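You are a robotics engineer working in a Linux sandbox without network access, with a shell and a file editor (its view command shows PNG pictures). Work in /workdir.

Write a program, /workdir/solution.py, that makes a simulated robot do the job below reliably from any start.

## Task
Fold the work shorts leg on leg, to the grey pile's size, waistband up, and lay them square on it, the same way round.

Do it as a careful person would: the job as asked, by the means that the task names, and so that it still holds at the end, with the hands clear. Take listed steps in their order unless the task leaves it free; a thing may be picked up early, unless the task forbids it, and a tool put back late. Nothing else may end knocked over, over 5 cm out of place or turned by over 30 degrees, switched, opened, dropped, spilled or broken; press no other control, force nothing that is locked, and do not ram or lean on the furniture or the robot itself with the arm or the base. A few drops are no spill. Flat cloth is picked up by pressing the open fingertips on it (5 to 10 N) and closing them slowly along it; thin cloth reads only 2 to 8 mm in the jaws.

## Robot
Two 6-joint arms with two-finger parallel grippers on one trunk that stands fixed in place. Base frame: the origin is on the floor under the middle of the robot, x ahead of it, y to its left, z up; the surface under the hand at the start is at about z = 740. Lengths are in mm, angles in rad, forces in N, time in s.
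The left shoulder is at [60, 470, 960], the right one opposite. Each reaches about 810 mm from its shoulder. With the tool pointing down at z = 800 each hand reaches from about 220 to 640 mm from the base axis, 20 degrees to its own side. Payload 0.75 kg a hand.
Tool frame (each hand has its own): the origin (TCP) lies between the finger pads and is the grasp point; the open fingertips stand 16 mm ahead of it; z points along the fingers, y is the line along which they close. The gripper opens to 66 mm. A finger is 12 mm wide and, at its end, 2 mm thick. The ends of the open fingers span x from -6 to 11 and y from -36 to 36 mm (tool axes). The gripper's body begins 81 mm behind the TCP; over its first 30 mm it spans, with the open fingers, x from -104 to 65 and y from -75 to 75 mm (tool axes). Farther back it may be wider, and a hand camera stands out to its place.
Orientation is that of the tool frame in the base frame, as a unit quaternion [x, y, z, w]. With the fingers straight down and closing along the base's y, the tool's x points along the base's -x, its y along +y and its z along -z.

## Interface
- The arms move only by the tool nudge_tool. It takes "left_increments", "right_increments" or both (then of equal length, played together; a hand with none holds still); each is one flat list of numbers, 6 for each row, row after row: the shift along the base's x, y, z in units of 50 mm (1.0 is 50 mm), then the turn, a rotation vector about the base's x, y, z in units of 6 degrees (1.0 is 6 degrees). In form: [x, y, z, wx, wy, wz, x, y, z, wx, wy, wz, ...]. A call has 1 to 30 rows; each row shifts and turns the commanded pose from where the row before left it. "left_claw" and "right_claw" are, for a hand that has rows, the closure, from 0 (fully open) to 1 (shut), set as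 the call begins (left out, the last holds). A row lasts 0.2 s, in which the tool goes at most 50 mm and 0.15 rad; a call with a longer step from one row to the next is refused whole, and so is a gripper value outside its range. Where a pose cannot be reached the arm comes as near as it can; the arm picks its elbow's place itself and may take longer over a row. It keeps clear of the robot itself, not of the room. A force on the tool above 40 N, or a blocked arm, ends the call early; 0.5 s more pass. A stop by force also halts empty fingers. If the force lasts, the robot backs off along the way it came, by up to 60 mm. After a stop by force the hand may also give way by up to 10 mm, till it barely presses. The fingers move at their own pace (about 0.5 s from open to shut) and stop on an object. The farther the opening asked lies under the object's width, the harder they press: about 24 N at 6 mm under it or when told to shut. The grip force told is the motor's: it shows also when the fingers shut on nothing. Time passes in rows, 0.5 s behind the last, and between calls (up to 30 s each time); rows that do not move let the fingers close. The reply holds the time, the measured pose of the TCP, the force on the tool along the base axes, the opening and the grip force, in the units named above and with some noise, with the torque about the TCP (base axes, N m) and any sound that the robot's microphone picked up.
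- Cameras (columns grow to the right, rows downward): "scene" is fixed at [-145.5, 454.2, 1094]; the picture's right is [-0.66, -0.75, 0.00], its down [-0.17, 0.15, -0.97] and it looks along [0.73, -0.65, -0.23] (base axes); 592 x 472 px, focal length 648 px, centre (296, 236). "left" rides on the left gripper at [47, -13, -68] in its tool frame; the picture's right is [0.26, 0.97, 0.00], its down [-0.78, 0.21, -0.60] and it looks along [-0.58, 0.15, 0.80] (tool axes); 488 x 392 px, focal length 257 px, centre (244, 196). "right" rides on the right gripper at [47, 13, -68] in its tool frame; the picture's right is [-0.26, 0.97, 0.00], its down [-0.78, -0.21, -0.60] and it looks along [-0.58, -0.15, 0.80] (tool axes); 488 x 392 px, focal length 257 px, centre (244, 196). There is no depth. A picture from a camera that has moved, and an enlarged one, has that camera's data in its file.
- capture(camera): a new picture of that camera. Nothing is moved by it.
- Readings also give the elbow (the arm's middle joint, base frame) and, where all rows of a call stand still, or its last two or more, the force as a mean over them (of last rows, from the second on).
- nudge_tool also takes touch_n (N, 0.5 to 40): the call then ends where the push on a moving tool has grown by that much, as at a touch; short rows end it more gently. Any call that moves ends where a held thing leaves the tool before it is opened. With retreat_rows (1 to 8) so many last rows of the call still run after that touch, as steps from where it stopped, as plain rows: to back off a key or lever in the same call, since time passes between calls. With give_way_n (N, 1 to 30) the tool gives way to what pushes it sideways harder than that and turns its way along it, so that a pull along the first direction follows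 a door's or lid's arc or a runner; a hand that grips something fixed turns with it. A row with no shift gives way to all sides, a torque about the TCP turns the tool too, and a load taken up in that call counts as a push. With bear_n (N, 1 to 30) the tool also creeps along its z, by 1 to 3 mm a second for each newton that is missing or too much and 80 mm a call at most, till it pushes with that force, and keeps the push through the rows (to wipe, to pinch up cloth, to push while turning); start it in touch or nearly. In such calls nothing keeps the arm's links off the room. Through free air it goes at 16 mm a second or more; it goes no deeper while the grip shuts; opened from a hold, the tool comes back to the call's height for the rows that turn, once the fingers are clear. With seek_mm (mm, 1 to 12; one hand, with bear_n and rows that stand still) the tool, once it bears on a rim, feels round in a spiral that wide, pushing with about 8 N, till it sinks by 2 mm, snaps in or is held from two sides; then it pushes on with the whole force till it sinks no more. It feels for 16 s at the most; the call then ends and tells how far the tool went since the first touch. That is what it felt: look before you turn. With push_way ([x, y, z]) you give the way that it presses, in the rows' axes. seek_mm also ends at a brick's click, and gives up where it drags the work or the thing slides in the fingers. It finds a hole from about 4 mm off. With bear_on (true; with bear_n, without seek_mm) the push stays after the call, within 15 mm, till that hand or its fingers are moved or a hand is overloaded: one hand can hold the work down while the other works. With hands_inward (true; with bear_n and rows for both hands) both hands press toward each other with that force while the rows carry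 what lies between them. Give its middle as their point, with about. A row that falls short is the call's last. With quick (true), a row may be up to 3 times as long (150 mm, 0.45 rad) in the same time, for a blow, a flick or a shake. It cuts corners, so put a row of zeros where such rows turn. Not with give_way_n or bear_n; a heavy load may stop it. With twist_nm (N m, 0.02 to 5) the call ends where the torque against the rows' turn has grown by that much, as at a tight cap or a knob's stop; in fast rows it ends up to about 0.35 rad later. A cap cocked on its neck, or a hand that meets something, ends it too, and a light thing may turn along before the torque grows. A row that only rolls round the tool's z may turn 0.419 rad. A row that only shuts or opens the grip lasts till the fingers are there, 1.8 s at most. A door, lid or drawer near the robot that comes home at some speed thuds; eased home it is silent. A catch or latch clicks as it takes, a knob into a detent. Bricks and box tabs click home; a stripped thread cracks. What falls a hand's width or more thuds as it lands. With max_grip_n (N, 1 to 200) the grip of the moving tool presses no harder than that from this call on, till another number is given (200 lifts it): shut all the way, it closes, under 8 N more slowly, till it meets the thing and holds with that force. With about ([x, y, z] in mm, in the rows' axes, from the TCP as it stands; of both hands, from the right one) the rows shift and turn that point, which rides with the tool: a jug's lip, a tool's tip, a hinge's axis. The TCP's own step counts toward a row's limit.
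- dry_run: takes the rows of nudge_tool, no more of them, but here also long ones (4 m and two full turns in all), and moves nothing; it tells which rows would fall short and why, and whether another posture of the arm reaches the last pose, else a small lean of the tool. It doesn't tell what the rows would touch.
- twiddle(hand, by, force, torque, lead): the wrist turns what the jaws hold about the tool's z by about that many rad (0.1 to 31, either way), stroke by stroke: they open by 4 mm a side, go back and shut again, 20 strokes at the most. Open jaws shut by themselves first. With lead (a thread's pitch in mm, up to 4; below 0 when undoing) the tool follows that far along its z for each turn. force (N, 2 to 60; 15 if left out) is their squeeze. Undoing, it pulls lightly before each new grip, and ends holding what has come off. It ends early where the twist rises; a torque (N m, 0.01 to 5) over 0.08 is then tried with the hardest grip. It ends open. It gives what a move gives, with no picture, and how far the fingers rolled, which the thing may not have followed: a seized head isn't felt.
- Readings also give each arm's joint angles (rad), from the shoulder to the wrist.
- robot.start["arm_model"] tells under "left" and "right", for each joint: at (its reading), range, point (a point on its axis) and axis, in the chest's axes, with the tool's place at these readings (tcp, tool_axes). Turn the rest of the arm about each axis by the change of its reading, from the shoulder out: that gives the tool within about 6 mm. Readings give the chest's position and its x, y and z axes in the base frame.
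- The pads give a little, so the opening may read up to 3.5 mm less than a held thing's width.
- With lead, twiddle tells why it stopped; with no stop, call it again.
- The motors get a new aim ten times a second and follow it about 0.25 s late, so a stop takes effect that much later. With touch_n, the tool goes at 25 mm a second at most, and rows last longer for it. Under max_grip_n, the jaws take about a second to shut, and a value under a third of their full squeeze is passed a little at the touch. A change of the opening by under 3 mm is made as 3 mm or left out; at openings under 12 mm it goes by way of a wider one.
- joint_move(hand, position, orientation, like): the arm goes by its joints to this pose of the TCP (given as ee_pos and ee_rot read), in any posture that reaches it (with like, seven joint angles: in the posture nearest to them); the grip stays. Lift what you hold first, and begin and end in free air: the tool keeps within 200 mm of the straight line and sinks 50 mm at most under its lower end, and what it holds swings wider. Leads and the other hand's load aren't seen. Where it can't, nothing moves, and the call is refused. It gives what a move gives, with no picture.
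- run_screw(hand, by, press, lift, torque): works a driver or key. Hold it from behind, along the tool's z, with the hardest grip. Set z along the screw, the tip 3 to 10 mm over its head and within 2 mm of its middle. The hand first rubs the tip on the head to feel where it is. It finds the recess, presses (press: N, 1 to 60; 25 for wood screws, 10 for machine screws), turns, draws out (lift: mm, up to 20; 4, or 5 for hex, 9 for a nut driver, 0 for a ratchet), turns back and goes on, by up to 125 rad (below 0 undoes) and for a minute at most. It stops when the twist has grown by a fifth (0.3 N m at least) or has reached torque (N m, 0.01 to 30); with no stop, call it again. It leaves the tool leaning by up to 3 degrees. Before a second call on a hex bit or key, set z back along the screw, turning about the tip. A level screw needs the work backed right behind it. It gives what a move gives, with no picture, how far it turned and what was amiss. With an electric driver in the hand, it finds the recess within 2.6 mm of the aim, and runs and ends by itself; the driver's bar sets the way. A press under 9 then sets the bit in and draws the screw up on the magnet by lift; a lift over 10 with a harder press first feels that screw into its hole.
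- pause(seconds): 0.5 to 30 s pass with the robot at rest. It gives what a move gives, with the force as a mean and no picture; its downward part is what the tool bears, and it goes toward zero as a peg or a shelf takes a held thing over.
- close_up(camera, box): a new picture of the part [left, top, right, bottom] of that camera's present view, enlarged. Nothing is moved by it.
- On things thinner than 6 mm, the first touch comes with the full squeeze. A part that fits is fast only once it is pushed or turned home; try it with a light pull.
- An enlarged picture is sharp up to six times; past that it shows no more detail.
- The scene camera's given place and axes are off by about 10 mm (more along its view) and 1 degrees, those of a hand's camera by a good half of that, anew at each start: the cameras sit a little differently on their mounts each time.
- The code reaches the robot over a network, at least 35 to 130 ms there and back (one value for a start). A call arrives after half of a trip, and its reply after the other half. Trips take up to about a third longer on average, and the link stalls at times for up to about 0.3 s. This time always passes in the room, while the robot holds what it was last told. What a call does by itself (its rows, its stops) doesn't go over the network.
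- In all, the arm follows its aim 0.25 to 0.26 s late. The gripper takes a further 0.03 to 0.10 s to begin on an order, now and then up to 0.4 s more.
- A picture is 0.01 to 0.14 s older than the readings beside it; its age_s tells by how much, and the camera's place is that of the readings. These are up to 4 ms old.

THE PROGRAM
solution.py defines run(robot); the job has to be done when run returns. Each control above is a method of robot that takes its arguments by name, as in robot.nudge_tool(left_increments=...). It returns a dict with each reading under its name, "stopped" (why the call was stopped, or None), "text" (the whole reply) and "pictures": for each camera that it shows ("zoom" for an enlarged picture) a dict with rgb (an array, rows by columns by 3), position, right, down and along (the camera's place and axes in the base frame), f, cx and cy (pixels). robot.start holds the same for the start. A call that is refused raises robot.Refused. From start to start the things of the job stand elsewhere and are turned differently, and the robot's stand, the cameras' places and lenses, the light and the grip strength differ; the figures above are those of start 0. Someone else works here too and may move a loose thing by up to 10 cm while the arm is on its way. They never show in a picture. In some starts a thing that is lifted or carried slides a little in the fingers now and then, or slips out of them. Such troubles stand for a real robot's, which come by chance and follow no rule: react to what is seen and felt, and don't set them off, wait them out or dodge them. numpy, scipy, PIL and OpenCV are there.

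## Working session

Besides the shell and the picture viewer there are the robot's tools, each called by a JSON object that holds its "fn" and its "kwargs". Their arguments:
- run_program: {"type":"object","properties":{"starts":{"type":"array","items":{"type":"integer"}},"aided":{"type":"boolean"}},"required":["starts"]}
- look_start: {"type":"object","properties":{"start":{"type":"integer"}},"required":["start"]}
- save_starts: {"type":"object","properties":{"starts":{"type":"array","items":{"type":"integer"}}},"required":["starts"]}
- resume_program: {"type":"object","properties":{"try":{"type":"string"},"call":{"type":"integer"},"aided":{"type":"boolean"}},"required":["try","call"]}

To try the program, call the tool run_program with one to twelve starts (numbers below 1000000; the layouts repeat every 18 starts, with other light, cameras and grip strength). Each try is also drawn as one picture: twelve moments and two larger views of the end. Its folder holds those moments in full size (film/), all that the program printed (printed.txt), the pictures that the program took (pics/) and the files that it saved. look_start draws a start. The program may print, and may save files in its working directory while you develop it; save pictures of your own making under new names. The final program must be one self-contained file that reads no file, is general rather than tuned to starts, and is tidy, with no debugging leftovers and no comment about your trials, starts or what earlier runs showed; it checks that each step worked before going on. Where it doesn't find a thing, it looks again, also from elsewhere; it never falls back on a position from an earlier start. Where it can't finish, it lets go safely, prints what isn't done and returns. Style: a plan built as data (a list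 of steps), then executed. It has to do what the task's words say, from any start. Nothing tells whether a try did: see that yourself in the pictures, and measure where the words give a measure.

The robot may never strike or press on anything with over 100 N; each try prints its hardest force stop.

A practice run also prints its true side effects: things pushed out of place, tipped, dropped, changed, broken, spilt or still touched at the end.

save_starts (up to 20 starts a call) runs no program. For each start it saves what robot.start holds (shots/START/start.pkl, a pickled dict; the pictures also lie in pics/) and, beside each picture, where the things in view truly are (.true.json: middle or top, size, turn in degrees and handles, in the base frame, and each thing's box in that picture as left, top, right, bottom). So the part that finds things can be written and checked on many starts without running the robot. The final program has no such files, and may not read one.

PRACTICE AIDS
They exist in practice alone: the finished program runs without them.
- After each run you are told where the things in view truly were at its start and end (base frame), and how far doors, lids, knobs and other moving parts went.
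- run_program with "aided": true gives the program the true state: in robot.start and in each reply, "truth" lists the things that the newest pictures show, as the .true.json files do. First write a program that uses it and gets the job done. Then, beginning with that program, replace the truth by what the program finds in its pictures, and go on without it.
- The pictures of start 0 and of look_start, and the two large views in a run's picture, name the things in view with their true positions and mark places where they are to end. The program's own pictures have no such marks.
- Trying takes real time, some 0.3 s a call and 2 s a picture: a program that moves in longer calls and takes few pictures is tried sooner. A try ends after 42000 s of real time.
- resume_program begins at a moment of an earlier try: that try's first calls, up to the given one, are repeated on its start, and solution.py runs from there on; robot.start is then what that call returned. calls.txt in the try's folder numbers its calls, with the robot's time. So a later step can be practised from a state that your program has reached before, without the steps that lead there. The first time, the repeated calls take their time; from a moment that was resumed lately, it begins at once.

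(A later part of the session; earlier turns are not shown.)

```bash
cd /workdir && wc -l dev/sol.py && sed -n 1,420p dev/sol.py
```

```text
1240 dev/sol.py
"""Folds the work shorts leg on leg and stacks them, waistband up, on the grey pile.

The shorts are lifted by their middle line, so that the legs hang back to back, and laid down on
their side. They are then lifted by the second fold line and draped on the pile. That takes both
hands, and only the left one reaches the pile, so the pile is slid to the middle of the bench for
it and slid back afterwards.

Lengths are in mm and angles in degrees, joint angles in rad. A pose is (fingertip middle,
rotation) in the base frame, corrected for the arm's own errors, which are measured first.
"""
from collections import namedtuple
from contextlib import suppress
from itertools import product

import cv2
import numpy as np
from scipy.optimize import least_squares
from scipy.sparse.csgraph import connected_components
from scipy.spatial import cKDTree
from scipy.spatial.transform import Rotation

LEFT, RIGHT = "left", "right"
HANDS = (LEFT, RIGHT)
SIDE = {LEFT: -1, RIGHT: 1}
OTHER = {LEFT: RIGHT, RIGHT: LEFT}
SHOULDER = {LEFT: np.array([60.0, 470, 960]), RIGHT: np.array([60.0, -470, 960])}
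REST = {LEFT: (330, 470, 1000), RIGHT: (330, -400, 1000)}
UPPER_ARM, FOREARM, WRIST_TO_TCP, ELBOW_OFFSET = 305.9, 300.0, 200.0, 0.1974
TIP, UP = np.array([0.0, 0, 16]), np.array([0.0, 0, 1])
PRESS_DOWN = {"push_way": [0, 0, -1]}

BENCH, CLOTH, PILE_EDGE, PILE_TOP = 740.0, 744.0, 762.0, 772.0
LENGTH = 480.0          # hem to waistband
WAIST = 394.0           # along the waistband of the open shorts
FOLDED_LENGTH = 270.0   # waistband to the second fold
RIDGE = 407.0           # between the two grips on the middle line
LEG_GAP = 62.0          # between the legs, where they are pinched
LEG_EDGE = 306.0        # middle line to a leg's outer edge, near the hem
HALF_OPENING = 33.0
PILE_HALF_SIZE = (139.0, 158.5)

# Outlines, anticlockwise. The shorts' origin is the middle of the hem, with x toward the waistband.
RIGHT_HALF = [(189, 0), (186, -7), (176, -13), (140, -20), (60, -29), (0, -35), (0, -317), (100, -306),
              (170, -297), (188, -286), (210, -283), (240, -278), (280, -269), (320, -256), (360, -240),
              (400, -221), (435, -201), (450, -198), (480, -197)]
OPEN_OUTLINE = RIGHT_HALF + [(x, -y) for x, y in RIGHT_HALF[:0:-1]]
HALVED_OUTLINE = RIGHT_HALF + [(480, 0)]
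PILE_OUTLINE = [(136, 151), (-128, 151), (-131, 100), (-135, 0), (-138, -112), (-125, -127), (-100, -139),
                (-50, -147), (0, -150), (51, -151), (52, -138), (66, -135), (67, -56), (85, -44),
                (110, -38), (137, -36)]
FOLDED_OUTLINE = [(131, 153), (-139, 149), (-138, -133), (-50, -141), (50, -148), (72, -135), (72, -60), (95, -46),
                  (135, -38), (131, 50)]

# Where the open fingers may stand in the left camera's picture; the right one is its mirror image.
FINGER_ZONES = [[(0, 82), (165, 88), (186, 150), (76, 392), (0, 392)],
                [(330, 134), (488, 198), (488, 392), (330, 392), (294, 195)]]
# Calibration views: camera place, the spot looked at, and the bearing of the picture's lower edge.
SURVEY_VIEWS = {
    RIGHT: [((400, -60, 1150), (420, 0), 200), ((350, -250, 1050), (400, -150), 180),
            ((450, -130, 1020), (430, -130), -90), ((250, -60, 1030), (430, 0), 10),
            ((420, -120, 1150), (420, -100), 90)],
    LEFT: [((400, 250, 1150), (400, 200), 180), ((350, 150, 1050), (400, 150), -90),
           ((250, 130, 1030), (430, 60), -10), ((450, 150, 1020), (430, 130), 90),
           ((400, 100, 1120), (420, 0), 150)],
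}
# Expected size of an arm's errors: six joint zeros, camera turn, camera shift, focal length in percent.
ERROR_SIZE = np.array([2.0] * 6 + [0.6] * 3 + [6.0] * 3 + [1.0])
# How the pile is pushed, by the way along y: the slant at which it travels, the fingers' skew and lean to that,
# their distance from its middle, and their range along its edge.
Edge = namedtuple("Edge", "slant skew lean distance least most")
PUSHED_EDGE = {-1: Edge(-1, 0, 0, 162, -55, 45), 1: Edge(-12, 5, 20, 162, -35, 30)}
PLATFORM_CLEAR = 192.0  # the least x at which the pile stays off the robot's platform


class Unfinished(Exception):
    """A step did not work and cannot be put right."""


# ---------------------------------------------------------------- geometry

def unit(vector):
    return np.asarray(vector, float) / np.linalg.norm(vector)


def heading(angle):
    return np.array([np.cos(np.radians(angle)), np.sin(np.radians(angle)), 0.0])


def bearing(vector):
    return np.degrees(np.arctan2(vector[1], vector[0]))


def wrapped(angle):
    return (angle + 180) % 360 - 180


def at_height(point, z):
    return np.array([point[0], point[1], z], float)


def level_distance(a, b):
    return np.hypot(a[0] - b[0], a[1] - b[1])


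def turned(points, angle):
    """Plane points turned about the origin."""
    c, s, _ = heading(angle)
    return np.asarray(points, float) @ np.array([[c, s], [-s, c]])


class Frame:
    """A place and a turn on the bench."""

    def __init__(self, x, y, angle):
        self.origin, self.angle = np.array([x, y], float), angle
        self.ahead, self.left = heading(angle), heading(angle + 90)

    @classmethod
    def through(cls, local, point, angle):
        """The frame with this turn in which `point` has the coordinates `local`."""
        return cls(*(np.asarray(point)[:2] - turned(local, angle)), angle)

    def at(self, x, y, z=CLOTH):
        return at_height(self.to_base([x, y]), z)

    def to_base(self, points):
        return self.origin + turned(points, self.angle)

    def to_local(self, points):
        return turned(np.asarray(points)[..., :2] - self.origin, -self.angle)


# ---------------------------------------------------------------- arm model

def leaned(rotation, lean, toward):
    """The rotation tipped so that the fingers point by `lean` toward a bearing."""
    return Rotation.from_rotvec(np.radians(lean) * heading(toward - 90)) * rotation


def fingers_down(yaw, lean=0):
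    """Jaws level and closing across the bearing `yaw`, fingers pointing by `lean` along it."""
    return leaned(Rotation.from_euler("z", yaw, degrees=True) * Rotation.from_quat([0, 1, 0, 0]), lean, yaw)


def solve_joints(hand, tip, rotation):
    """The six joint angles for a pose, and the distance from the shoulder to the wrist."""
    tool = rotation.as_matrix()
    wrist = tip - (WRIST_TO_TCP + TIP[2]) * tool[:, 2] - SHOULDER[hand]
    stretch = np.linalg.norm(wrist)
    d = np.clip(stretch, 50, UPPER_ARM + FOREARM - 0.01)
    waist, rise = np.arctan2(wrist[1], wrist[0]), np.arcsin(wrist[2] / stretch)
    upper = rise + np.arccos((UPPER_ARM ** 2 + d * d - FOREARM ** 2) / (2 * UPPER_ARM * d))
    fore = rise - np.arccos((FOREARM ** 2 + d * d - UPPER_ARM ** 2) / (2 * FOREARM * d))
    shoulder = np.pi / 2 - upper - ELBOW_OFFSET
    m = Rotation.from_euler("ZY", [waist, -fore]).as_matrix().T @ np.c_[tool[:, 2], tool[:, 1], -tool[:, 0]]
    return np.array([waist, shoulder, np.pi / 2 - fore - shoulder, np.arctan2(m[1, 0], -m[2, 0]),
                     np.arccos(np.clip(m[0, 0], -1, 1)), np.arctan2(m[0, 1], m[0, 2])]), stretch


def joint_axes(hand, q):
    """Direction and a point of each joint's axis."""
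    waist = Rotation.from_euler("z", q[0])
    upper = np.pi / 2 - q[1] - ELBOW_OFFSET
    elbow = SHOULDER[hand] + UPPER_ARM * waist.apply([np.cos(upper), 0, np.sin(upper)])
    fore = waist * Rotation.from_euler("YX", [q[1] + q[2] - np.pi / 2, q[3]])
    across, along = waist.apply([0, 1, 0]), fore.apply([1, 0, 0])
    wrist = elbow + FOREARM * along
    directions = [(0, 0, 1), across, across, along, fore.apply([0, 1, 0]),
                  fore.apply([np.cos(q[4]), 0, -np.sin(q[4])])]
    return np.array(directions), np.array([SHOULDER[hand], SHOULDER[hand], elbow, wrist, wrist, wrist])


def joint_shift(axes, offsets):
    """The turn and shift that the tool undergoes when the joints move on by these angles."""
    turn, shift = np.eye(3), np.zeros(3)
    steps = Rotation.from_rotvec(axes[0] * np.radians(offsets)[:, None]).as_matrix()
    for step, point in zip(steps[::-1], axes[1][::-1]):
        turn, shift = step @ turn, step @ (shift - point) + point
    return turn, shift


def read_joints(hand, reply):
    j, side = reply[hand + "_joint angles"], SIDE[hand]
    return np.array([side * j[0], j[1], j[3], side * j[4], j[5], side * j[6]])


def reachable(hand, tip, rotation, stretch_limit=582):
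    q, stretch = solve_joints(hand, tip, rotation)
    return (stretch < stretch_limit and -1.7 < q[1] < 1.17 and 0.1 < q[2] < 2.95
            and abs(q[3]) < 2.9 and 0.2 < q[4] < 2.08 and abs(q[5]) < 2.95)


def hands_gap(one, other):
    """Roughly the room between two grippers at these poses."""
    balls = np.array([[0, 0, -20, 40], [-50, 0, -112, 70], [25, 0, -100, 75], [0, 0, -200, 50]])
    first, second = (tip + rotation.apply(balls[:, :3]) for tip, rotation in (one, other))
    return (np.linalg.norm(first[:, None] - second, axis=2) - balls[:, 3] - balls[:, 3:]).min()


def stretched(hand, tip, rotation):
    """The pose, leaned away from the shoulder no more than is needed to reach it."""
    tip = np.asarray(tip, float)
    for lean in range(0, 80, 2):
        candidate = leaned(rotation, lean, bearing(tip - SHOULDER[hand]))
        q, stretch = solve_joints(hand, tip, candidate)
        if stretch < 584 and q[4] < 2.05:
            break
    return tip, candidate


def level_grip(hand, point, yaw, leans=range(0, 50, 2), skews=(0,)):
    """The rotation with level jaws that reaches a point on the bench, as near the first lean and skew as can be."""
    options = sorted(product(leans, skews), key=lambda o: abs(o[0] - leans[0]) + 0.7 * abs(o[1]))
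    for lean, skew in options:
        if reachable(hand, at_height(point, BENCH), fingers_down(yaw + skew, lean), 586):
            return fingers_down(yaw + skew, lean)
    return None


def carrying(hand, tip, yaw, least_lean, least_roll):
    """A pose for holding the fold line across the bearing `yaw`, leaned along that line as little as can be."""
    options = product(range(int(least_lean), 70, 2), np.arange(least_roll, 48, 2))
    for lean, roll in sorted(options, key=lambda o: o[0] + 0.3 * o[1]):
        rotation = leaned(fingers_down(yaw + 90 * SIDE[hand], lean), roll, yaw)
        if solve_joints(hand, tip, rotation)[1] < 584:
            return tip, rotation
    return None


def camera_mount(hand):
    """The camera's place from the fingertips, and its right, down and along, in tool axes."""
    side = SIDE[hand]
    along = unit([-0.577, -0.15 * side, 0.802])
    down = unit(np.cross(along, [-0.26 * side, 0.966, 0]))
    return np.array([47, 13 * side, -68]) - TIP, np.c_[np.cross(down, along), down, along]


def camera_pose(hand, place, spot, spin):
    """The pose from which the camera at `place` looks at a spot on the bench."""
    offset, mount = camera_mount(hand)
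    along = unit(at_height(spot, CLOTH) - place)
    right = unit(np.cross(heading(spin), along))
    rotation = Rotation.from_matrix(np.c_[right, np.cross(along, right), along] @ mount.T)
    return np.asarray(place) - rotation.apply(offset), rotation


# ---------------------------------------------------------------- pictures

def finger_mask(hand):
    mask = cv2.fillPoly(np.zeros((392, 488), "u1"), [np.array(zone) for zone in FINGER_ZONES], 1) > 0
    return mask if hand == LEFT else mask[:, ::-1]


def hues(rgb):
    """Red and blue relative to green, and the brightness, all as logarithms."""
    red, green, blue = np.log(cv2.GaussianBlur(rgb.astype("f4"), (0, 0), 1.0) + 2).transpose(2, 0, 1)
    return np.array([red - green, blue - green, green])


def wood_tint(views):
    """The wood's hue in one camera, as the redder of the commonest pair of hues that differ like wood and shorts."""
    red, blue, light = np.hstack([view.hues[:, ~finger_mask(view.hand)] for view in views])
    lit = light > np.percentile(light, 25)
    counts = cv2.GaussianBlur(np.histogram2d(red[lit], blue[lit], 240, [(-1.2, 1.2)] * 2)[0], (0, 0), 2)
    pairs = counts * np.roll(counts, (19, -7), (0, 1))
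    return np.array(np.unravel_index(pairs.argmax(), pairs.shape)) / 100 - 1.2


def colour_masks(hand, hue, tint):
    """Wood, green cloth and grey cloth, told apart by their hue relative to the wood's."""
    red, blue, light = hue[0] - tint[0], hue[1] - tint[1], hue[2]
    tan = (red > -0.08) & (red < 0.25) & (abs(blue) < 0.2) & (light > np.percentile(light, 55))
    if tan.sum() < 300:
        wood = 0, 0, np.percentile(light, 95)
    else:
        tan &= red > np.percentile(red[tan], 85) - 0.07
        wood = [np.median(channel[tan]) for channel in (red, blue, light)]
    red, blue, light = red - wood[0], blue - wood[1], light - wood[2]
    zones = finger_mask(hand)
    fingers = cv2.dilate((zones & ((light < -1.15) | (blue > 0.23))).astype("u1"), np.ones((5, 5), "u1")) > 0
    masks = {"wood": (red > -0.11) & (red < 0.2) & (blue < 0.2) & (light > -2.2) & ~fingers,
             "green": ((red <= -0.11) & (red > -0.45) & (blue < 0.23) & (blue + red < 0.03)
                       & (light > -2.3) & ~fingers),
             "grey": (red < -0.08) & (red > -0.42) & (blue > 0.25) & (light > -1.6) & ~zones}
    return {name: cv2.morphologyEx(mask.astype("u1"), cv2.MORPH_OPEN, np.ones((3, 3), "u1"))
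            for name, mask in masks.items()}


def border_pixels(inside, outside):
    """Pixels where one mask borders on another, with their outward normals."""
    _, labels, stats, _ = cv2.connectedComponentsWithStats(inside)
    inside = inside * (stats[:, 4] > 400)[labels].astype("u1")
    rows, columns = np.nonzero(inside > cv2.erode(inside, cv2.getStructuringElement(cv2.MORPH_CROSS, (3, 3))))
    smooth = cv2.GaussianBlur(inside.astype("f4"), (0, 0), 2.5)
    normals = -np.c_[cv2.Sobel(smooth, -1, 1, 0)[rows, columns], cv2.Sobel(smooth, -1, 0, 1)[rows, columns]]
    normals /= np.linalg.norm(normals, axis=1, keepdims=True) + 1e-9
    pixels, keep = np.c_[columns, rows].astype(float), np.ones(len(rows), bool)
    for mask, step in ((outside, 3), (outside, 6), (inside, -3), (inside, -6)):
        probes = np.rint(pixels + normals * step).astype(int) + 6
        keep &= np.pad(mask, 6)[probes[:, 1], probes[:, 0]] > 0
    return (pixels + 0.5 + 0.45 * normals)[keep], normals[keep]


def fingertip_pixels(views):
    """The corner of each fingertip, from the dark shape that stays put in all of a hand's pictures."""
    mirror = views[0].hand == RIGHT
    light = np.max([cv2.GaussianBlur(view.rgb[..., 1].astype("f4"), (0, 0), 0.8) for view in views], 0)
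    light = light[:, ::-1] if mirror else light
    dark = light < (np.median(light[200:300, 20:80]) + np.median(light[60:180, 200:290])) / 2
    labels = cv2.connectedComponents(cv2.morphologyEx(dark.astype("u1"), cv2.MORPH_OPEN, np.ones((3, 3), "u1")))[1]
    corners = []
    for (left, top, right, bottom), way in (((90, 60, 220, 230), (0.7, -0.7)), ((280, 100, 400, 260), (-0.25, -0.97))):
        window = labels[top:bottom, left:right]
        rows, columns = np.nonzero(window == np.bincount(window[window > 0], minlength=1).argmax())
        pixels = np.c_[columns + left, rows + top] + 0.5
        reach = pixels @ way
        corners.append(pixels[reach > reach.max() - 1].mean(0) + 2 * np.array(way))
    return np.array([(488 - u if mirror else u, v) for u, v in corners])


class View:
    """A picture of a hand's camera, with the arm's readings at that moment."""

    def __init__(self, hand, picture, reply):
        self.hand, self.rgb, self.focal = hand, picture["rgb"], picture["f"]
        self.centre = np.array([picture["cx"], picture["cy"]])
        self.place = np.array(picture["position"], float)
        self.axes = np.c_[picture["right"], picture["down"], picture["along"]]
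        self.tool = Rotation.from_quat(reply[hand + "_ee_rot"]).as_matrix()
        self.joints = joint_axes(hand, read_joints(hand, reply))
        self.hues = hues(self.rgb)

    def border(self, shape, tint):
        masks = colour_masks(self.hand, self.hues, tint)
        return border_pixels(masks[shape.colour], sum(masks[name] for name in shape.ground))

    def on_plane(self, pixels, z, errors):
        """Where the pixels lie in a level plane, given the arm's errors."""
        turn, shift = joint_shift(self.joints, errors[:6])
        place = turn @ (self.place + self.tool @ errors[9:12]) + shift
        axes = turn @ Rotation.from_rotvec(self.tool @ np.radians(errors[6:9])).as_matrix() @ self.axes
        rays = np.c_[(pixels - self.centre) * (1 + errors[12] / 100) / self.focal, np.ones(len(pixels))] @ axes.T
        return place[:2] + rays[:, :2] * ((z - place[2]) / np.minimum(rays[:, 2:], -0.05))

    def edge(self, border, z, errors):
        """A border as points and outward normals in a level plane."""
        pixels, normals = border
        points = self.on_plane(pixels, z, errors)
        tangents = self.on_plane(pixels + normals[:, ::-1] * [1, -1], z, errors) - points
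        return points, turned(tangents / np.linalg.norm(tangents, axis=1, keepdims=True), -90)

    def fingertip_misfit(self, corners, errors):
        """How far the fingertips show from where the camera's errors would put them, in pixels."""
        offset, mount = camera_mount(self.hand)
        tips = np.array([[5.5, -HALF_OPENING * SIDE[self.hand] * s, 0] for s in (-1, 1)])
        rays = (tips - offset - errors[9:12]) @ Rotation.from_rotvec(np.radians(errors[6:9])).as_matrix() @ mount
        return (self.centre + self.focal * rays[:, :2] / rays[:, 2:] / (1 + errors[12] / 100) - corners).ravel()


class Shape:
    """A known outline that can be fitted to edges seen on the bench."""

    def __init__(self, corners, colour, z, ground=("wood",)):
        self.colour, self.z, self.ground = colour, z, ground
        corners = np.array(corners, float)
        points, normals = [], []
        for a, b in zip(corners, np.roll(corners, -1, 0)):
            count = max(1, round(np.linalg.norm(b - a) / 2))
            points += list(np.linspace(a, b, count, endpoint=False))
            normals += [turned(unit(b - a), -90)] * count
        self.points, self.normals = np.array(points), np.array(normals)
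        self.tree = cKDTree(np.c_[self.points, 25 * self.normals])

    def match(self, frame, points, normals, gate):
        """For each edge point the outline point that it belongs to, and whether it lies within the gate."""
        local, facing = frame.to_local(points), turned(normals, -frame.angle)
        index = self.tree.query(np.c_[local, 25 * facing])[1]
        near = np.linalg.norm(local - self.points[index], axis=1) < gate
        return index, near & ((facing * self.normals[index]).sum(1) > 0.7)

    def gaps(self, frame, points, index):
        return ((frame.to_local(points) - self.points[index]) * self.normals[index]).sum(1)

    def search(self, points, normals, angles):
        """A rough frame: each pair of like-facing edge and outline points votes for a place."""
        thin = max(1, len(points) // 250)
        points, normals, best = points[::thin], normals[::thin], (-1, None)
        for angle in angles:
            seen, known = np.nonzero(normals @ turned(self.normals[::3], angle).T > 0.96)
            places = points[seen] - turned(self.points[::3], angle)[known]
            votes, xs, ys = np.histogram2d(*places.T, bins=(np.arange(0, 900, 8), np.arange(-600, 900, 8)))
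            votes = cv2.GaussianBlur(votes, (0, 0), 0.8)
            i, j = np.unravel_index(votes.argmax(), votes.shape)
            if votes[i, j] > best[0]:
                best = votes[i, j], Frame(xs[i] + 4, ys[j] + 4, angle)
        return best[1]

    def fit(self, points, normals, angles):
        """The best frame, and the share of the outline that the edges bear out."""
        if len(points) < 60:
            return None, 0.0
        frame = self.search(points, normals, angles)
        for gate in (35, 25, 18, 14):
            index, near = self.match(frame, points, normals, gate)
            if near.sum() < 40:
                return None, 0.0
            frame = Frame(*least_squares(lambda x: self.gaps(Frame(*x), points[near], index[near]),
                                         [*frame.origin, frame.angle], loss="soft_l1", f_scale=2).x)
        seen = cKDTree(frame.to_local(points[near])).query(self.points)[0] < 14
        pinned = np.linalg.eigvalsh(self.normals[seen].T @ self.normals[seen])[0] > 25
        return frame, seen.mean() * pinned


OPEN_SHORTS = Shape(OPEN_OUTLINE, "green", CLOTH)
HALVED_SHORTS = Shape(HALVED_OUTLINE, "green", CLOTH + 2)
PILE = Shape(PILE_OUTLINE, "grey", PILE_EDGE)
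FOLDED_SHORTS = Shape(FOLDED_OUTLINE, "green", PILE_TOP + 16, ("wood", "grey"))


def calibrate(views, tints):
```

```bash
cd /workdir && sed -n 420,900p dev/sol.py
```

```text
def calibrate(views, tints):
    """Both arms' errors and the open shorts' frame that best explain all the views, and how well each agrees."""
    borders = [tuple(part[::3] for part in view.border(OPEN_SHORTS, tints[view.hand])) for view in views]
    own = {hand: [view for view in views if view.hand == hand] for hand in HANDS}
    tips = {hand: fingertip_pixels(own[hand]) for hand in HANDS}

    def unpack(x):
        return {LEFT: x[:13], RIGHT: x[13:26]}, Frame(*x[26:])

    def misfit(x, matches):
        errors, frame = unpack(x)
        parts = [OPEN_SHORTS.gaps(frame, view.on_plane(pixels[near], CLOTH, errors[view.hand]), index[near]) / 5
                 for view, (pixels, _), (index, near) in zip(views, borders, matches)]
        parts += [own[hand][0].fingertip_misfit(tips[hand], errors[hand]) / 4 for hand in HANDS]
        return np.concatenate(parts + [errors[hand] / ERROR_SIZE for hand in HANDS])

    edges = [view.edge(border, CLOTH, np.zeros(13)) for view, border in zip(views, borders)]
    frames = [OPEN_SHORTS.fit(*edge, range(-24, 25, 3))[0] for edge in edges]
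    if any(frame is None for frame in frames):
        return None, None, [0.0]
    x = np.r_[np.zeros(26), np.median([[*frame.origin, frame.angle] for frame in frames], 0)]
    for gate in (20, 20, 12, 8):
        matches = [OPEN_SHORTS.match(frame, *edge, gate) for frame, edge in zip(frames, edges)]
        x = least_squares(misfit, x, loss="soft_l1", args=(matches,), max_nfev=12).x
        errors, frame = unpack(x)
        edges = [view.edge(border, CLOTH, errors[view.hand]) for view, border in zip(views, borders)]
        frames = [frame] * len(views)
    return errors, frame, [OPEN_SHORTS.match(frame, *edge, 8)[1].mean() for edge in edges]


def edge_place(frame, edges, axis, sign, span, expected):
    """Where, along an axis of the frame, the edge facing that way lies within a span of the other axis; else None."""
    local, facing = frame.to_local(edges[0]), turned(edges[1], -frame.angle)
    chosen = (facing[:, axis] * sign > 0.7) & (abs(local[:, axis] - expected) < 70)
    chosen &= (local[:, 1 - axis] > span[0]) & (local[:, 1 - axis] < span[1])
    return np.median(local[chosen, axis]) if chosen.sum() > 8 else None


def waistband_middle(points, normals, hem):
    """The frame at the middle of the waistband's edge, pointing away from the lifted hem; None if unclear."""
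    far = points[np.linalg.norm(points - hem[:2], axis=1) > 150]
    if len(far) < 100:
        return None
    frame = Frame(*hem[:2], bearing(far.mean(0) - hem[:2]))
    for _ in range(2):
        local, facing = frame.to_local(points), turned(normals, -frame.angle)
        band = local[(facing[:, 0] > 0.45) & (local[:, 0] > 100) & (local[:, 0] < 520) & (abs(local[:, 1]) < 260)]
        if len(band) < 80:
            return None
        labels = connected_components(np.linalg.norm(band[:, None] - band, axis=2) < 10)[1]
        band = band[labels == np.bincount(labels).argmax()]
        band = band[np.argsort(band[:, 1])]
        if len(band) < 80:
            return None
        line = frame.to_base([band[0], *(part.mean(0) for part in np.array_split(band, 20)), band[-1]])
        run = np.r_[0, np.cumsum(np.linalg.norm(np.diff(line, axis=0), axis=1))]
        marks = run[-1] / 2 + np.array([-90, 0, 90])
        right, middle, left = np.transpose([np.interp(marks, run, axis) for axis in line.T])
        frame = Frame(*hem[:2], bearing(left - right) - 90)
    return Frame(*middle, frame.angle) if abs(run[-1] - WAIST) < 30 else None


# ---------------------------------------------------------------- moving and looking

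class Arms:
    """Moves the hands and takes pictures, allowing for the arms' errors."""

    def __init__(self, robot):
        self.robot, self.reply = robot, robot.start
        self.errors, self.tints = {hand: np.zeros(13) for hand in HANDS}, {}

    def read_pose(self, hand):
        rotation = Rotation.from_quat(self.reply[hand + "_ee_rot"])
        return np.array(self.reply[hand + "_ee_pos"], float), rotation

    def pose(self, hand):
        tcp, rotation = self.read_pose(hand)
        turn, shift = joint_shift(joint_axes(hand, read_joints(hand, self.reply)), self.errors[hand][:6])
        return turn @ (tcp + rotation.apply(TIP)) + shift, Rotation.from_matrix(turn) * rotation

    def tip(self, hand):
        return self.pose(hand)[0]

    def width(self, hand):
        return self.reply[hand + "_width"]

    def pressing(self, hand):
        return self.reply[hand + "_wrist_force"][2] > 9

    def as_read(self, hand, tip, rotation):
        """The TCP and rotation that the arm reads when it truly has this pose."""
        axes = joint_axes(hand, solve_joints(hand, tip, rotation)[0])
        turn, shift = joint_shift(axes, -self.errors[hand][:6])
        return turn @ (tip - rotation.apply(TIP)) + shift, Rotation.from_matrix(turn) * rotation

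    def play(self, rows, claw=None, **options):
        """Plays the rows of each hand; False if they were cut short."""
        for first in range(0, len(next(iter(rows.values()))), 30):
            call = {hand + "_increments": np.ravel(rows[hand][first:first + 30]).tolist() for hand in rows}
            if claw is not None:
                call.update({hand + "_claw": claw for hand in rows})
            self.reply = self.robot.nudge_tool(**call, **options)
            if self.reply["stopped"] or "out of reach" in self.reply["text"]:
                return False
        return True

    def hold(self, hands, count, **options):
        return self.play({hand: np.zeros((count, 6)) for hand in hands}, **options)

    def move(self, stations, step=40, wait=0, **options):
        """Moves the hands together through stations, each of which gives a pose for every moving hand."""
        now = {hand: self.read_pose(hand) for hand in stations[0]}
        rows = {hand: [] for hand in now}
        for station in stations:
            goal = {hand: self.as_read(hand, *station[hand]) for hand in now}
            legs = {hand: (goal[hand][0] - now[hand][0], (goal[hand][1] * now[hand][1].inv()).as_rotvec())
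                    for hand in now}
            count = 1 + int(max(max(np.linalg.norm(shift) / step, np.linalg.norm(turn) / 0.12)
                                for shift, turn in legs.values()))
            for hand, (shift, turn) in legs.items():
                rows[hand] += [np.r_[shift / 50, np.degrees(turn) / 6] / count] * count
            now = goal
        return self.play({hand: rows[hand] + [np.zeros(6)] * wait for hand in rows}, **options)

    def follow(self, stations, step):
        """Moves through stations; if that is cut short, goes on with those that are still ahead."""
        if not self.move(stations, step):
            gaps = [sum(np.linalg.norm(pose[0] - self.tip(hand)) for hand, pose in station.items())
                    for station in stations]
            self.move(stations[np.argmin(gaps) + 1:] or stations[-1:], step)

    def settle(self, station, tolerance=3.0):
        """Works off the sag and friction that keep the hands from their poses."""
        for _ in range(4):
            off = {hand: pose for hand, pose in station.items()
                   if np.linalg.norm(pose[0] - self.tip(hand)) > tolerance
                   or np.degrees((pose[1] * self.pose(hand)[1].inv()).magnitude()) > 0.4 * tolerance}
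            if not off or any(map(self.pressing, off)) or not self.move([off], step=20):
                return

    def swing(self, hand, tip, rotation):
        """Takes an empty hand to a pose by its joints."""
        tcp, read = self.as_read(hand, np.asarray(tip, float), rotation)
        q, side = solve_joints(hand, tcp + read.apply(TIP), read)[0], SIDE[hand]
        like = [side * q[0], q[1], 0, q[2], side * q[3], q[4], side * q[5]]
        self.reply = self.robot.joint_move(hand=hand, position=tcp.tolist(), orientation=read.as_quat().tolist(),
                                           like=[float(angle) for angle in like])

    def rest(self, hand):
        if self.tip(hand)[2] < 840:
            self.lift([hand], 100)
        self.swing(hand, REST[hand], fingers_down(0))

    def snap(self, hand):
        reply = self.robot.capture(camera=hand)
        return View(hand, reply["pictures"][hand], {**self.reply, **reply})

    def edges(self, hand, shape):
        """The edges of the shape's colour in a new picture, as points and normals at the shape's height."""
        view = self.snap(hand)
        return view.edge(view.border(shape, self.tints[hand]), shape.z, self.errors[hand])

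    def clutter(self, hand):
        """Bench points that a new picture shows covered by something other than the shorts."""
        view = self.snap(hand)
        masks = colour_masks(hand, view.hues, self.tints[hand])
        other = (masks["wood"] + masks["green"] + finger_mask(hand) == 0).astype("u1")
        rows, columns = np.nonzero(cv2.morphologyEx(other, cv2.MORPH_OPEN, np.ones((7, 7), "u1"))[::3, ::3])
        return view.on_plane(3 * np.c_[columns, rows] + 0.5, BENCH, self.errors[hand])

    def aim(self, hand, points, height=1140, elsewhere=False):
        """Takes the camera where the most of these bench points show past the fingers."""
        middle = (points.min(0) + points.max(0)) / 2
        mount = camera_mount(hand)[1]
        hidden, joints, here = finger_mask(hand), read_joints(hand, self.reply), self.tip(hand)
        toward, other = bearing(SHOULDER[hand][:2] - middle), self.pose(OTHER[hand])
        options = []
        places = [(0, 0), (60, 0), (120, 0), (200, 0), (130, -40), (130, 40), (220, -35), (220, 35)]
        for (back, aside), drop, spin in product(places, (0, 50), range(-180, 180, 15)):
            place = at_height(middle, height - drop) + back * heading(toward + aside)
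            tip, rotation = camera_pose(hand, place, middle, spin)
            if not reachable(hand, tip, rotation) or tip[0] < 260 or hands_gap((tip, rotation), other) < 40:
                continue
            if elsewhere and np.linalg.norm(tip - here) < 50:
                continue
            rays = (np.c_[points, np.full(len(points), CLOTH)] - place) @ rotation.as_matrix() @ mount
            u, v = (np.array([244, 196]) + 257 * rays[:, :2] / rays[:, 2:]).T.astype(int)
            shown = (abs(u - 244) < 225) & (abs(v - 196) < 178) & ~hidden[v.clip(0, 391), u.clip(0, 487)]
            cost = 0.0007 * back + 0.012 * abs(solve_joints(hand, tip, rotation)[0] - joints).sum() - shown.mean()
            options.append((cost, tip, rotation))
        for _, tip, rotation in sorted(options, key=lambda option: option[0])[:12]:
            with suppress(self.robot.Refused):
                return self.swing(hand, tip, rotation)
        raise Unfinished("the camera cannot be brought over the work")

    def locate(self, hand, shape, guess, views=2, spread=24):
        """Finds a shape near a guessed frame. Returns its frame and the edges seen."""
        points, normals, unseen = np.zeros((0, 2)), np.zeros((0, 2)), np.ones(len(shape.points), bool)
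        for count in range(1, views + 3):
            outline = guess.to_base(shape.points)
            self.aim(hand, np.r_[outline[::20], outline[unseen][::2]], elsewhere=count > 1)
            seen = self.edges(hand, shape)
            points, normals = np.r_[points, seen[0]], np.r_[normals, seen[1]]
            frame, share = shape.fit(points, normals, guess.angle + np.arange(-spread, spread + 1, 3))
            if share > 0.8 or share > 0.45 and count >= views:
                return frame, (points, normals)
            if share > 0.25:
                guess = frame
            if len(points):
                unseen = cKDTree(points).query(guess.to_base(shape.points))[0] > 15
        raise Unfinished(f"the {shape.colour} shorts cannot be made out")

    def still_there(self, hand, shape, frame):
        """False if a new picture shows that the shape no longer lies at its frame."""
        points, normals = self.edges(hand, shape)
        close = np.linalg.norm(points - self.tip(hand)[:2], axis=1) < 250
        return close.sum() < 100 or shape.match(frame, points[close], normals[close], 22)[1].mean() > 0.3

    def lower(self, station, sight=None, claw=0.0):
        """Brings the hands to just over their poses; False if they do not get there or the thing in sight has moved."""
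        near = {hand: (tip + 12 * UP, rotation) for hand, (tip, rotation) in station.items()}
        try:
            for hand, (tip, rotation) in near.items():
                self.swing(hand, *stretched(hand, tip + 95 * UP, rotation))
        except self.robot.Refused:
            return False
        if sight and not self.still_there(next(iter(station)), *sight):
            return False
        self.move([{hand: stretched(hand, tip + [0, 0, 35], rotation) for hand, (tip, rotation) in near.items()}],
                  claw=claw)
        self.move([near], step=20)
        self.settle(near)
        return all(self.tip(hand)[2] < near[hand][0][2] + 6 for hand in near)

    def tipping(self, hand):
        """The moment that a load on one finger alone puts on the tool."""
        axis = np.cross(self.pose(hand)[1].apply([0, 1, 0]), UP)
        return axis * (axis @ self.reply[hand + "_moment"])

    def pinch(self, hands, force):
        """Presses the fingertips on the cloth, rolls the hands so that both fingers bear, and closes them slowly."""
        unloaded = {hand: self.tipping(hand) for hand in hands}
        self.hold(hands, 13, bear_n=force, **PRESS_DOWN)
        share = {hand: (self.tipping(hand) - unloaded[hand]) / (force * HALF_OPENING / 1000) for hand in hands}
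        if any(np.linalg.norm(share[hand]) > 0.4 for hand in hands):
            self.play({hand: np.outer([1, 1, 0, 0], np.r_[0, 0, 0, share[hand].clip(-1, 1) / 6]) for hand in hands},
                      bear_n=force, **PRESS_DOWN)
        self.hold(hands, 4, bear_n=force, claw=1, max_grip_n=19, **PRESS_DOWN)
        self.tighten(hands)

    def unpinch(self, station, force):
        """Sets the hands down where they pinched and opens them along the cloth, which spreads it again."""
        self.move([{hand: (tip + 6 * UP, rotation) for hand, (tip, rotation) in station.items()}], step=15)
        self.hold(station, 9, bear_n=force / 2, **PRESS_DOWN)
        self.hold(station, 5, bear_n=force / 2, claw=0, **PRESS_DOWN)
        self.lift(station, 90)

    def pick_up(self, hands):
        self.lift(hands, 45)
        self.tighten(hands)

    def tighten(self, hands):
        """Shuts the jaws anew, since their force fades as the cloth between them gives."""
        for limit in (18, 200):
            self.hold(hands, 1, claw=1, max_grip_n=limit)

    def shift(self, ways, step=20, **options):
        """Moves each hand through offsets from where it stands."""
        poses = {hand: self.pose(hand) for hand in ways}
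        stations = [{hand: stretched(hand, poses[hand][0] + offset, poses[hand][1])
                     for hand, offset in zip(ways, offsets)} for offsets in zip(*ways.values())]
        self.move(stations, step=step, **options)

    def lift(self, hands, height):
        """Raises the hands; after pressing, the first move is partly spent on easing the press."""
        goal = {hand: stretched(hand, self.tip(hand) + [0, 0, height], self.pose(hand)[1]) for hand in hands}
        self.move([goal], step=20)
        if any(self.tip(hand)[2] < goal[hand][0][2] - 0.4 * height for hand in hands):
            self.move([goal], step=20)

    def slide(self, hand, paths, force, away=0):
        """Presses the open fingertips down, draws them along paths of poses and lifts them off."""
        self.hold([hand], 9, bear_n=force, **PRESS_DOWN)
        start = self.tip(hand)
        for path in paths:
            stations = [{hand: (at_height(tip, start[2]), rotation)} for tip, rotation in path]
            for _ in range(5):
                self.move(stations, step=9, wait=2, bear_n=force, **PRESS_DOWN)
                stations, lag = stations[-1:], at_height(path[-1][0] - self.tip(hand), 0)
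                if np.linalg.norm(lag) < 7:
                    break
        slid, back = self.tip(hand) - start, -lag.clip(-25, 25) + away
        self.shift({hand: [back + [0, 0, 2 * force], back + [0, 0, 2 * force + 110]]}, step=25)
        return slid


def push_path(start, goal, count=8):
    """The frames of the pushed edge along which the pile, sliding square to it, gets from start to goal.

    Each comes with the offset along that edge at which the push has to act to turn the pile as needed.
    """
    chord = goal.origin - start.origin
    sign = int(np.sign(chord[1]))
    slant = PUSHED_EDGE[sign].slant
    first, last = (heading(frame.angle + slant + 90)[:2] * sign * np.linalg.norm(chord) for frame in (start, goal))
    square, cube = 3 * chord - 2 * first - last, first + last - 2 * chord
    frames, offsets = [], []
    for s in np.linspace(0, 1, count + 1):
        speed, bend = first + 2 * square * s + 3 * cube * s * s, 2 * square + 6 * cube * s
        frames.append(Frame(*(start.origin + first * s + square * s * s + cube * s ** 3), bearing(speed * sign) - 90))
        offsets.append(sign * (speed[0] * bend[1] - speed[1] * bend[0]) / np.linalg.norm(speed) ** 3 * 140 ** 2)
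    return frames, np.array(offsets)


def best_goal(pile, goals):
    """Of frames that each come with a cost, the one for which that and the strain of the push are least."""
    def cost(goal):
        strain = abs(push_path(pile, goal[0])[1]).max()
        return goal[1] + 0.5 * strain + max(0, strain - 40)
    return min(goals, key=cost)[0]


def berths(angle):
    """Places where the right hand can load the pile, each with a cost that grows with its turn from `angle`."""
    places = []
    for turn, shift in product(range(-18, 11, 2), range(-12, 25, 4)):
        x = Frame.through((-108, -87), (294 + shift, 0), turn).origin[0]
        ahead, aside = turned((140, -87), turn) + [x, 0] - SHOULDER[RIGHT][:2]
        y = np.sqrt(720 ** 2 - ahead ** 2) - aside
        if y > 132:
            places.append((Frame(x, y, turn), 1.5 * abs(shift) + abs(turn - angle)))
    return places


def rearmost(pile):
    return pile.to_base(np.multiply(PILE_HALF_SIZE, [(-1, -1), (-1, 1)]))[:, 0].min()


def clearance(shorts, pile):
    """How far the pile stays from the halved shorts' seam."""
    return shorts.to_local(pile.to_base(PILE.points))[:, 1].min()


# ---------------------------------------------------------------- the job

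# How hard the fingertips press on the cloth, in N.
HEM_FORCE, NECK_FORCE, FOLD_FORCE, LEG_FORCE, TOW_FORCE, TUG_FORCE = 18, 16, 18, 7, 9, 6
# The least openings that tell of both plies in the jaws.
HEM_BITE, NECK_BITE, FOLD_BITE = 2.8, 3.1, 4.8

LEG_OVERLAP = 16.0              # the left leg is slid this far past the right one's edge
HEM_BIAS = 2.0                  # the hem is pinched this far left of where the legs meet
TUG = 30.0                      # the stroke that tests the left leg's hold
DRAWN_IN = (7, 5, 3, 0)         # how far a caught left leg stays drawn in, attempt by attempt
FOLLOWING = 0.12                # the least share of a lift by which a caught right leg is drawn in
NEAR_HEM = (15, 115)            # the span in which the legs' outer edges are measured

LAY_ANGLE, PARK_ANGLE = 42.0, 29.0      # the halved shorts' turn, as laid down and beside the berth
OVERSHOOT = 24.0                        # in sliding them there
# The hands' ways in laying leg on leg: distance still to go, and height over the bench.
SIDE_LAY = {RIGHT: [(338, 308), (328, 258), (245, 212), (115, 125), (24, 40), (0, 14)],
            LEFT: [(235, 250), (225, 205), (158, 163), (81, 91), (18, 34), (0, 14)]}

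SEAM_DEPTH, EDGE_DEPTHS = 36.0, (40.0, 48.0, 56.0)      # the second fold's grips, from the seam and the outer edge
FOLD_SLANT, PICK_LEAN = 3.0, 38                         # that fold's turn to the hem, and the right hand's lean there
SEAM_AT, WAIST_AT = 148.0, 131.0                        # where seam and waistband go, in the pile's frame
LAY_HEIGHT = 18.0                                       # the hands' height over the pile as they let go
# The fold line's way onto the pile: height still to go, offsets ahead and to the right, and the least roll of the
# left and the right hand, which swings the hanging cloth ahead.
LAY_PATH = [(249, 8, 33, (0, 34)), (221, 20, 33, (1, 34)), (152, 42, 38, (6, 28)), (136, 4, 19, (8, 23)),
            (80, 0, 6, (12, 17)), (25, 0, 0, (16, 17)), (0, 0, 0, (18, 18))]
LET_GO = [(4, 16), (28, 32), (28, 130)]                 # the open hands' way out of the fold: back and up
PATS = [(-85, 70), (-85, -60)]                          # where the fold is patted down, in the pile's frame


class Job:
    """The steps of the job, and what has been found out so far."""

    def __init__(self, robot):
        self.arms = Arms(robot)
        self.shorts = self.pile = self.home = self.berth = self.junction = self.fold = None
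        self.grips, self.skews = {}, {}
        self.top, self.seat = PILE, Frame(0, 0, 0)      # what shows of the pile, and the pile's frame in that one's

    def survey(self):
        """Looks at the open shorts from many sides, which gives their place and the arms' errors."""
        arms = self.arms
        for _ in range(3):
            views = []
            arms.rest(LEFT)
            for hand in (RIGHT, LEFT):
                for place, spot, spin in SURVEY_VIEWS[hand]:
                    changes = sorted(range(-90, 91, 10), key=abs)
                    poses = (camera_pose(hand, place, spot, spin + change) for change in changes)
                    arms.swing(hand, *next(pose for pose in poses if reachable(hand, *pose, 590)))
                    views.append(arms.snap(hand))
                arms.tints[hand] = wood_tint([view for view in views if view.hand == hand])
                if hand == RIGHT:
                    arms.rest(RIGHT)
            errors, self.shorts, agreement = calibrate(views, arms.tints)
            if min(agreement) > 0.4:
                arms.errors = errors
                return
        raise Unfinished("the open shorts were not found")

    def find_pile(self):
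        """Finds the pile beside the shorts and chooses the berth where both hands can load it."""
        self.pile = self.arms.locate(LEFT, PILE, Frame(*self.shorts.to_base([210, 490]), 0))[0]
        self.home = self.pile
        self.berth = best_goal(self.pile, berths(0))

    def slide_leg(self, hand, y, way, force, sight=None):
        """Presses on a leg near the hem, at y, and slides it along a way. Returns how far to the left, or None."""
        arms, shorts = self.arms, self.shorts
        rotation = fingers_down(shorts.angle, -10)
        if not arms.lower({hand: (shorts.at(45, y), rotation)}, sight):
            return None
        return arms.slide(hand, [[(shorts.at(45 + way[0], y + way[1]), rotation)]], force) @ shorts.left

    def leg_edges(self, hand, span, *wanted):
        """Where lengthwise edges of the legs lie in a span from the hem; each is given by its facing and rough y."""
        arms, shorts = self.arms, self.shorts
        spots = shorts.to_base([(x, y + sign * dy) for sign, y in wanted
                                for x in (20, 120, 260) for dy in (-70, -20, 30, 120)])
        for height in (1080, 1130, 1050):
            arms.aim(hand, spots, height, elsewhere=True)
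            edges = arms.edges(hand, OPEN_SHORTS)
            places = [edge_place(shorts, edges, 1, sign, span, y) for sign, y in wanted]
            if None not in places:
                return places
        raise Unfinished("the legs cannot be made out")

    def outer_edge(self, hand):
        """How far from the middle line the outer edge of the leg on the hand's side lies."""
        return abs(self.leg_edges(hand, NEAR_HEM, (-SIDE[hand], -SIDE[hand] * 260))[0])

    def right_leg_stays(self):
        """Lifts the pinched hem a little farther. True if the right leg's outer edge is seen not to follow."""
        arms, shorts = self.arms, self.shorts

        def edge():
            return edge_place(shorts, arms.edges(LEFT, OPEN_SHORTS), 1, -1, NEAR_HEM, -250)

        with suppress(arms.robot.Refused):
            arms.swing(LEFT, *camera_pose(LEFT, shorts.at(305, 85, 1050), shorts.at(65, -260), 95))
        before, height = edge(), arms.tip(RIGHT)[2]
        arms.lift([RIGHT], 50)
        after = edge()
        return None not in (before, after) and after - before < FOLLOWING * (arms.tip(RIGHT)[2] - height)

    def close_legs(self, right=-LEG_GAP / 2, left=LEG_GAP / 2):
        """Slides the left leg over until its inner edge meets the right leg's."""
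        for _ in range(3):
            way = 0, right - left - LEG_OVERLAP
            slid = self.slide_leg(LEFT, left + 54, way, LEG_FORCE, (OPEN_SHORTS, self.shorts))
            if slid is not None:
                break
            self.shorts = self.arms.locate(LEFT, OPEN_SHORTS, self.shorts)[0]
        if slid is None or left + slid > right + 8:
            raise Unfinished("the legs could not be brought together")
        self.junction = self.shorts.at(43, (right + left + slid) / 2 + HEM_BIAS)

    def spread_legs(self):
        """Swings both legs out flat again after a pinch has rucked them up. Returns their inner edges."""
        for hand in (RIGHT, LEFT):
            edge, out = self.outer_edge(hand), -SIDE[hand]
            if edge < LEG_EDGE - 6:
                self.slide_leg(hand, out * (edge - 90), (LEG_EDGE - edge) * np.array([0.4, out]), LEG_FORCE)
            self.arms.rest(hand)
        return self.leg_edges(LEFT, (25, 65), (1, -35), (-1, 35))

    def pinch_hem(self):
        """Pinches both legs where they meet. The left one is caught if it stays drawn in after a tug at it."""
        arms = self.arms
        for attempt, least in enumerate(DRAWN_IN):
            if attempt:
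                self.close_legs(*self.spread_legs())
            closed = self.outer_edge(LEFT)
            station = {RIGHT: (self.junction, fingers_down(self.shorts.angle - 8, -18))}
            if not arms.lower(station):
                raise Unfinished("the hem is out of reach")
```

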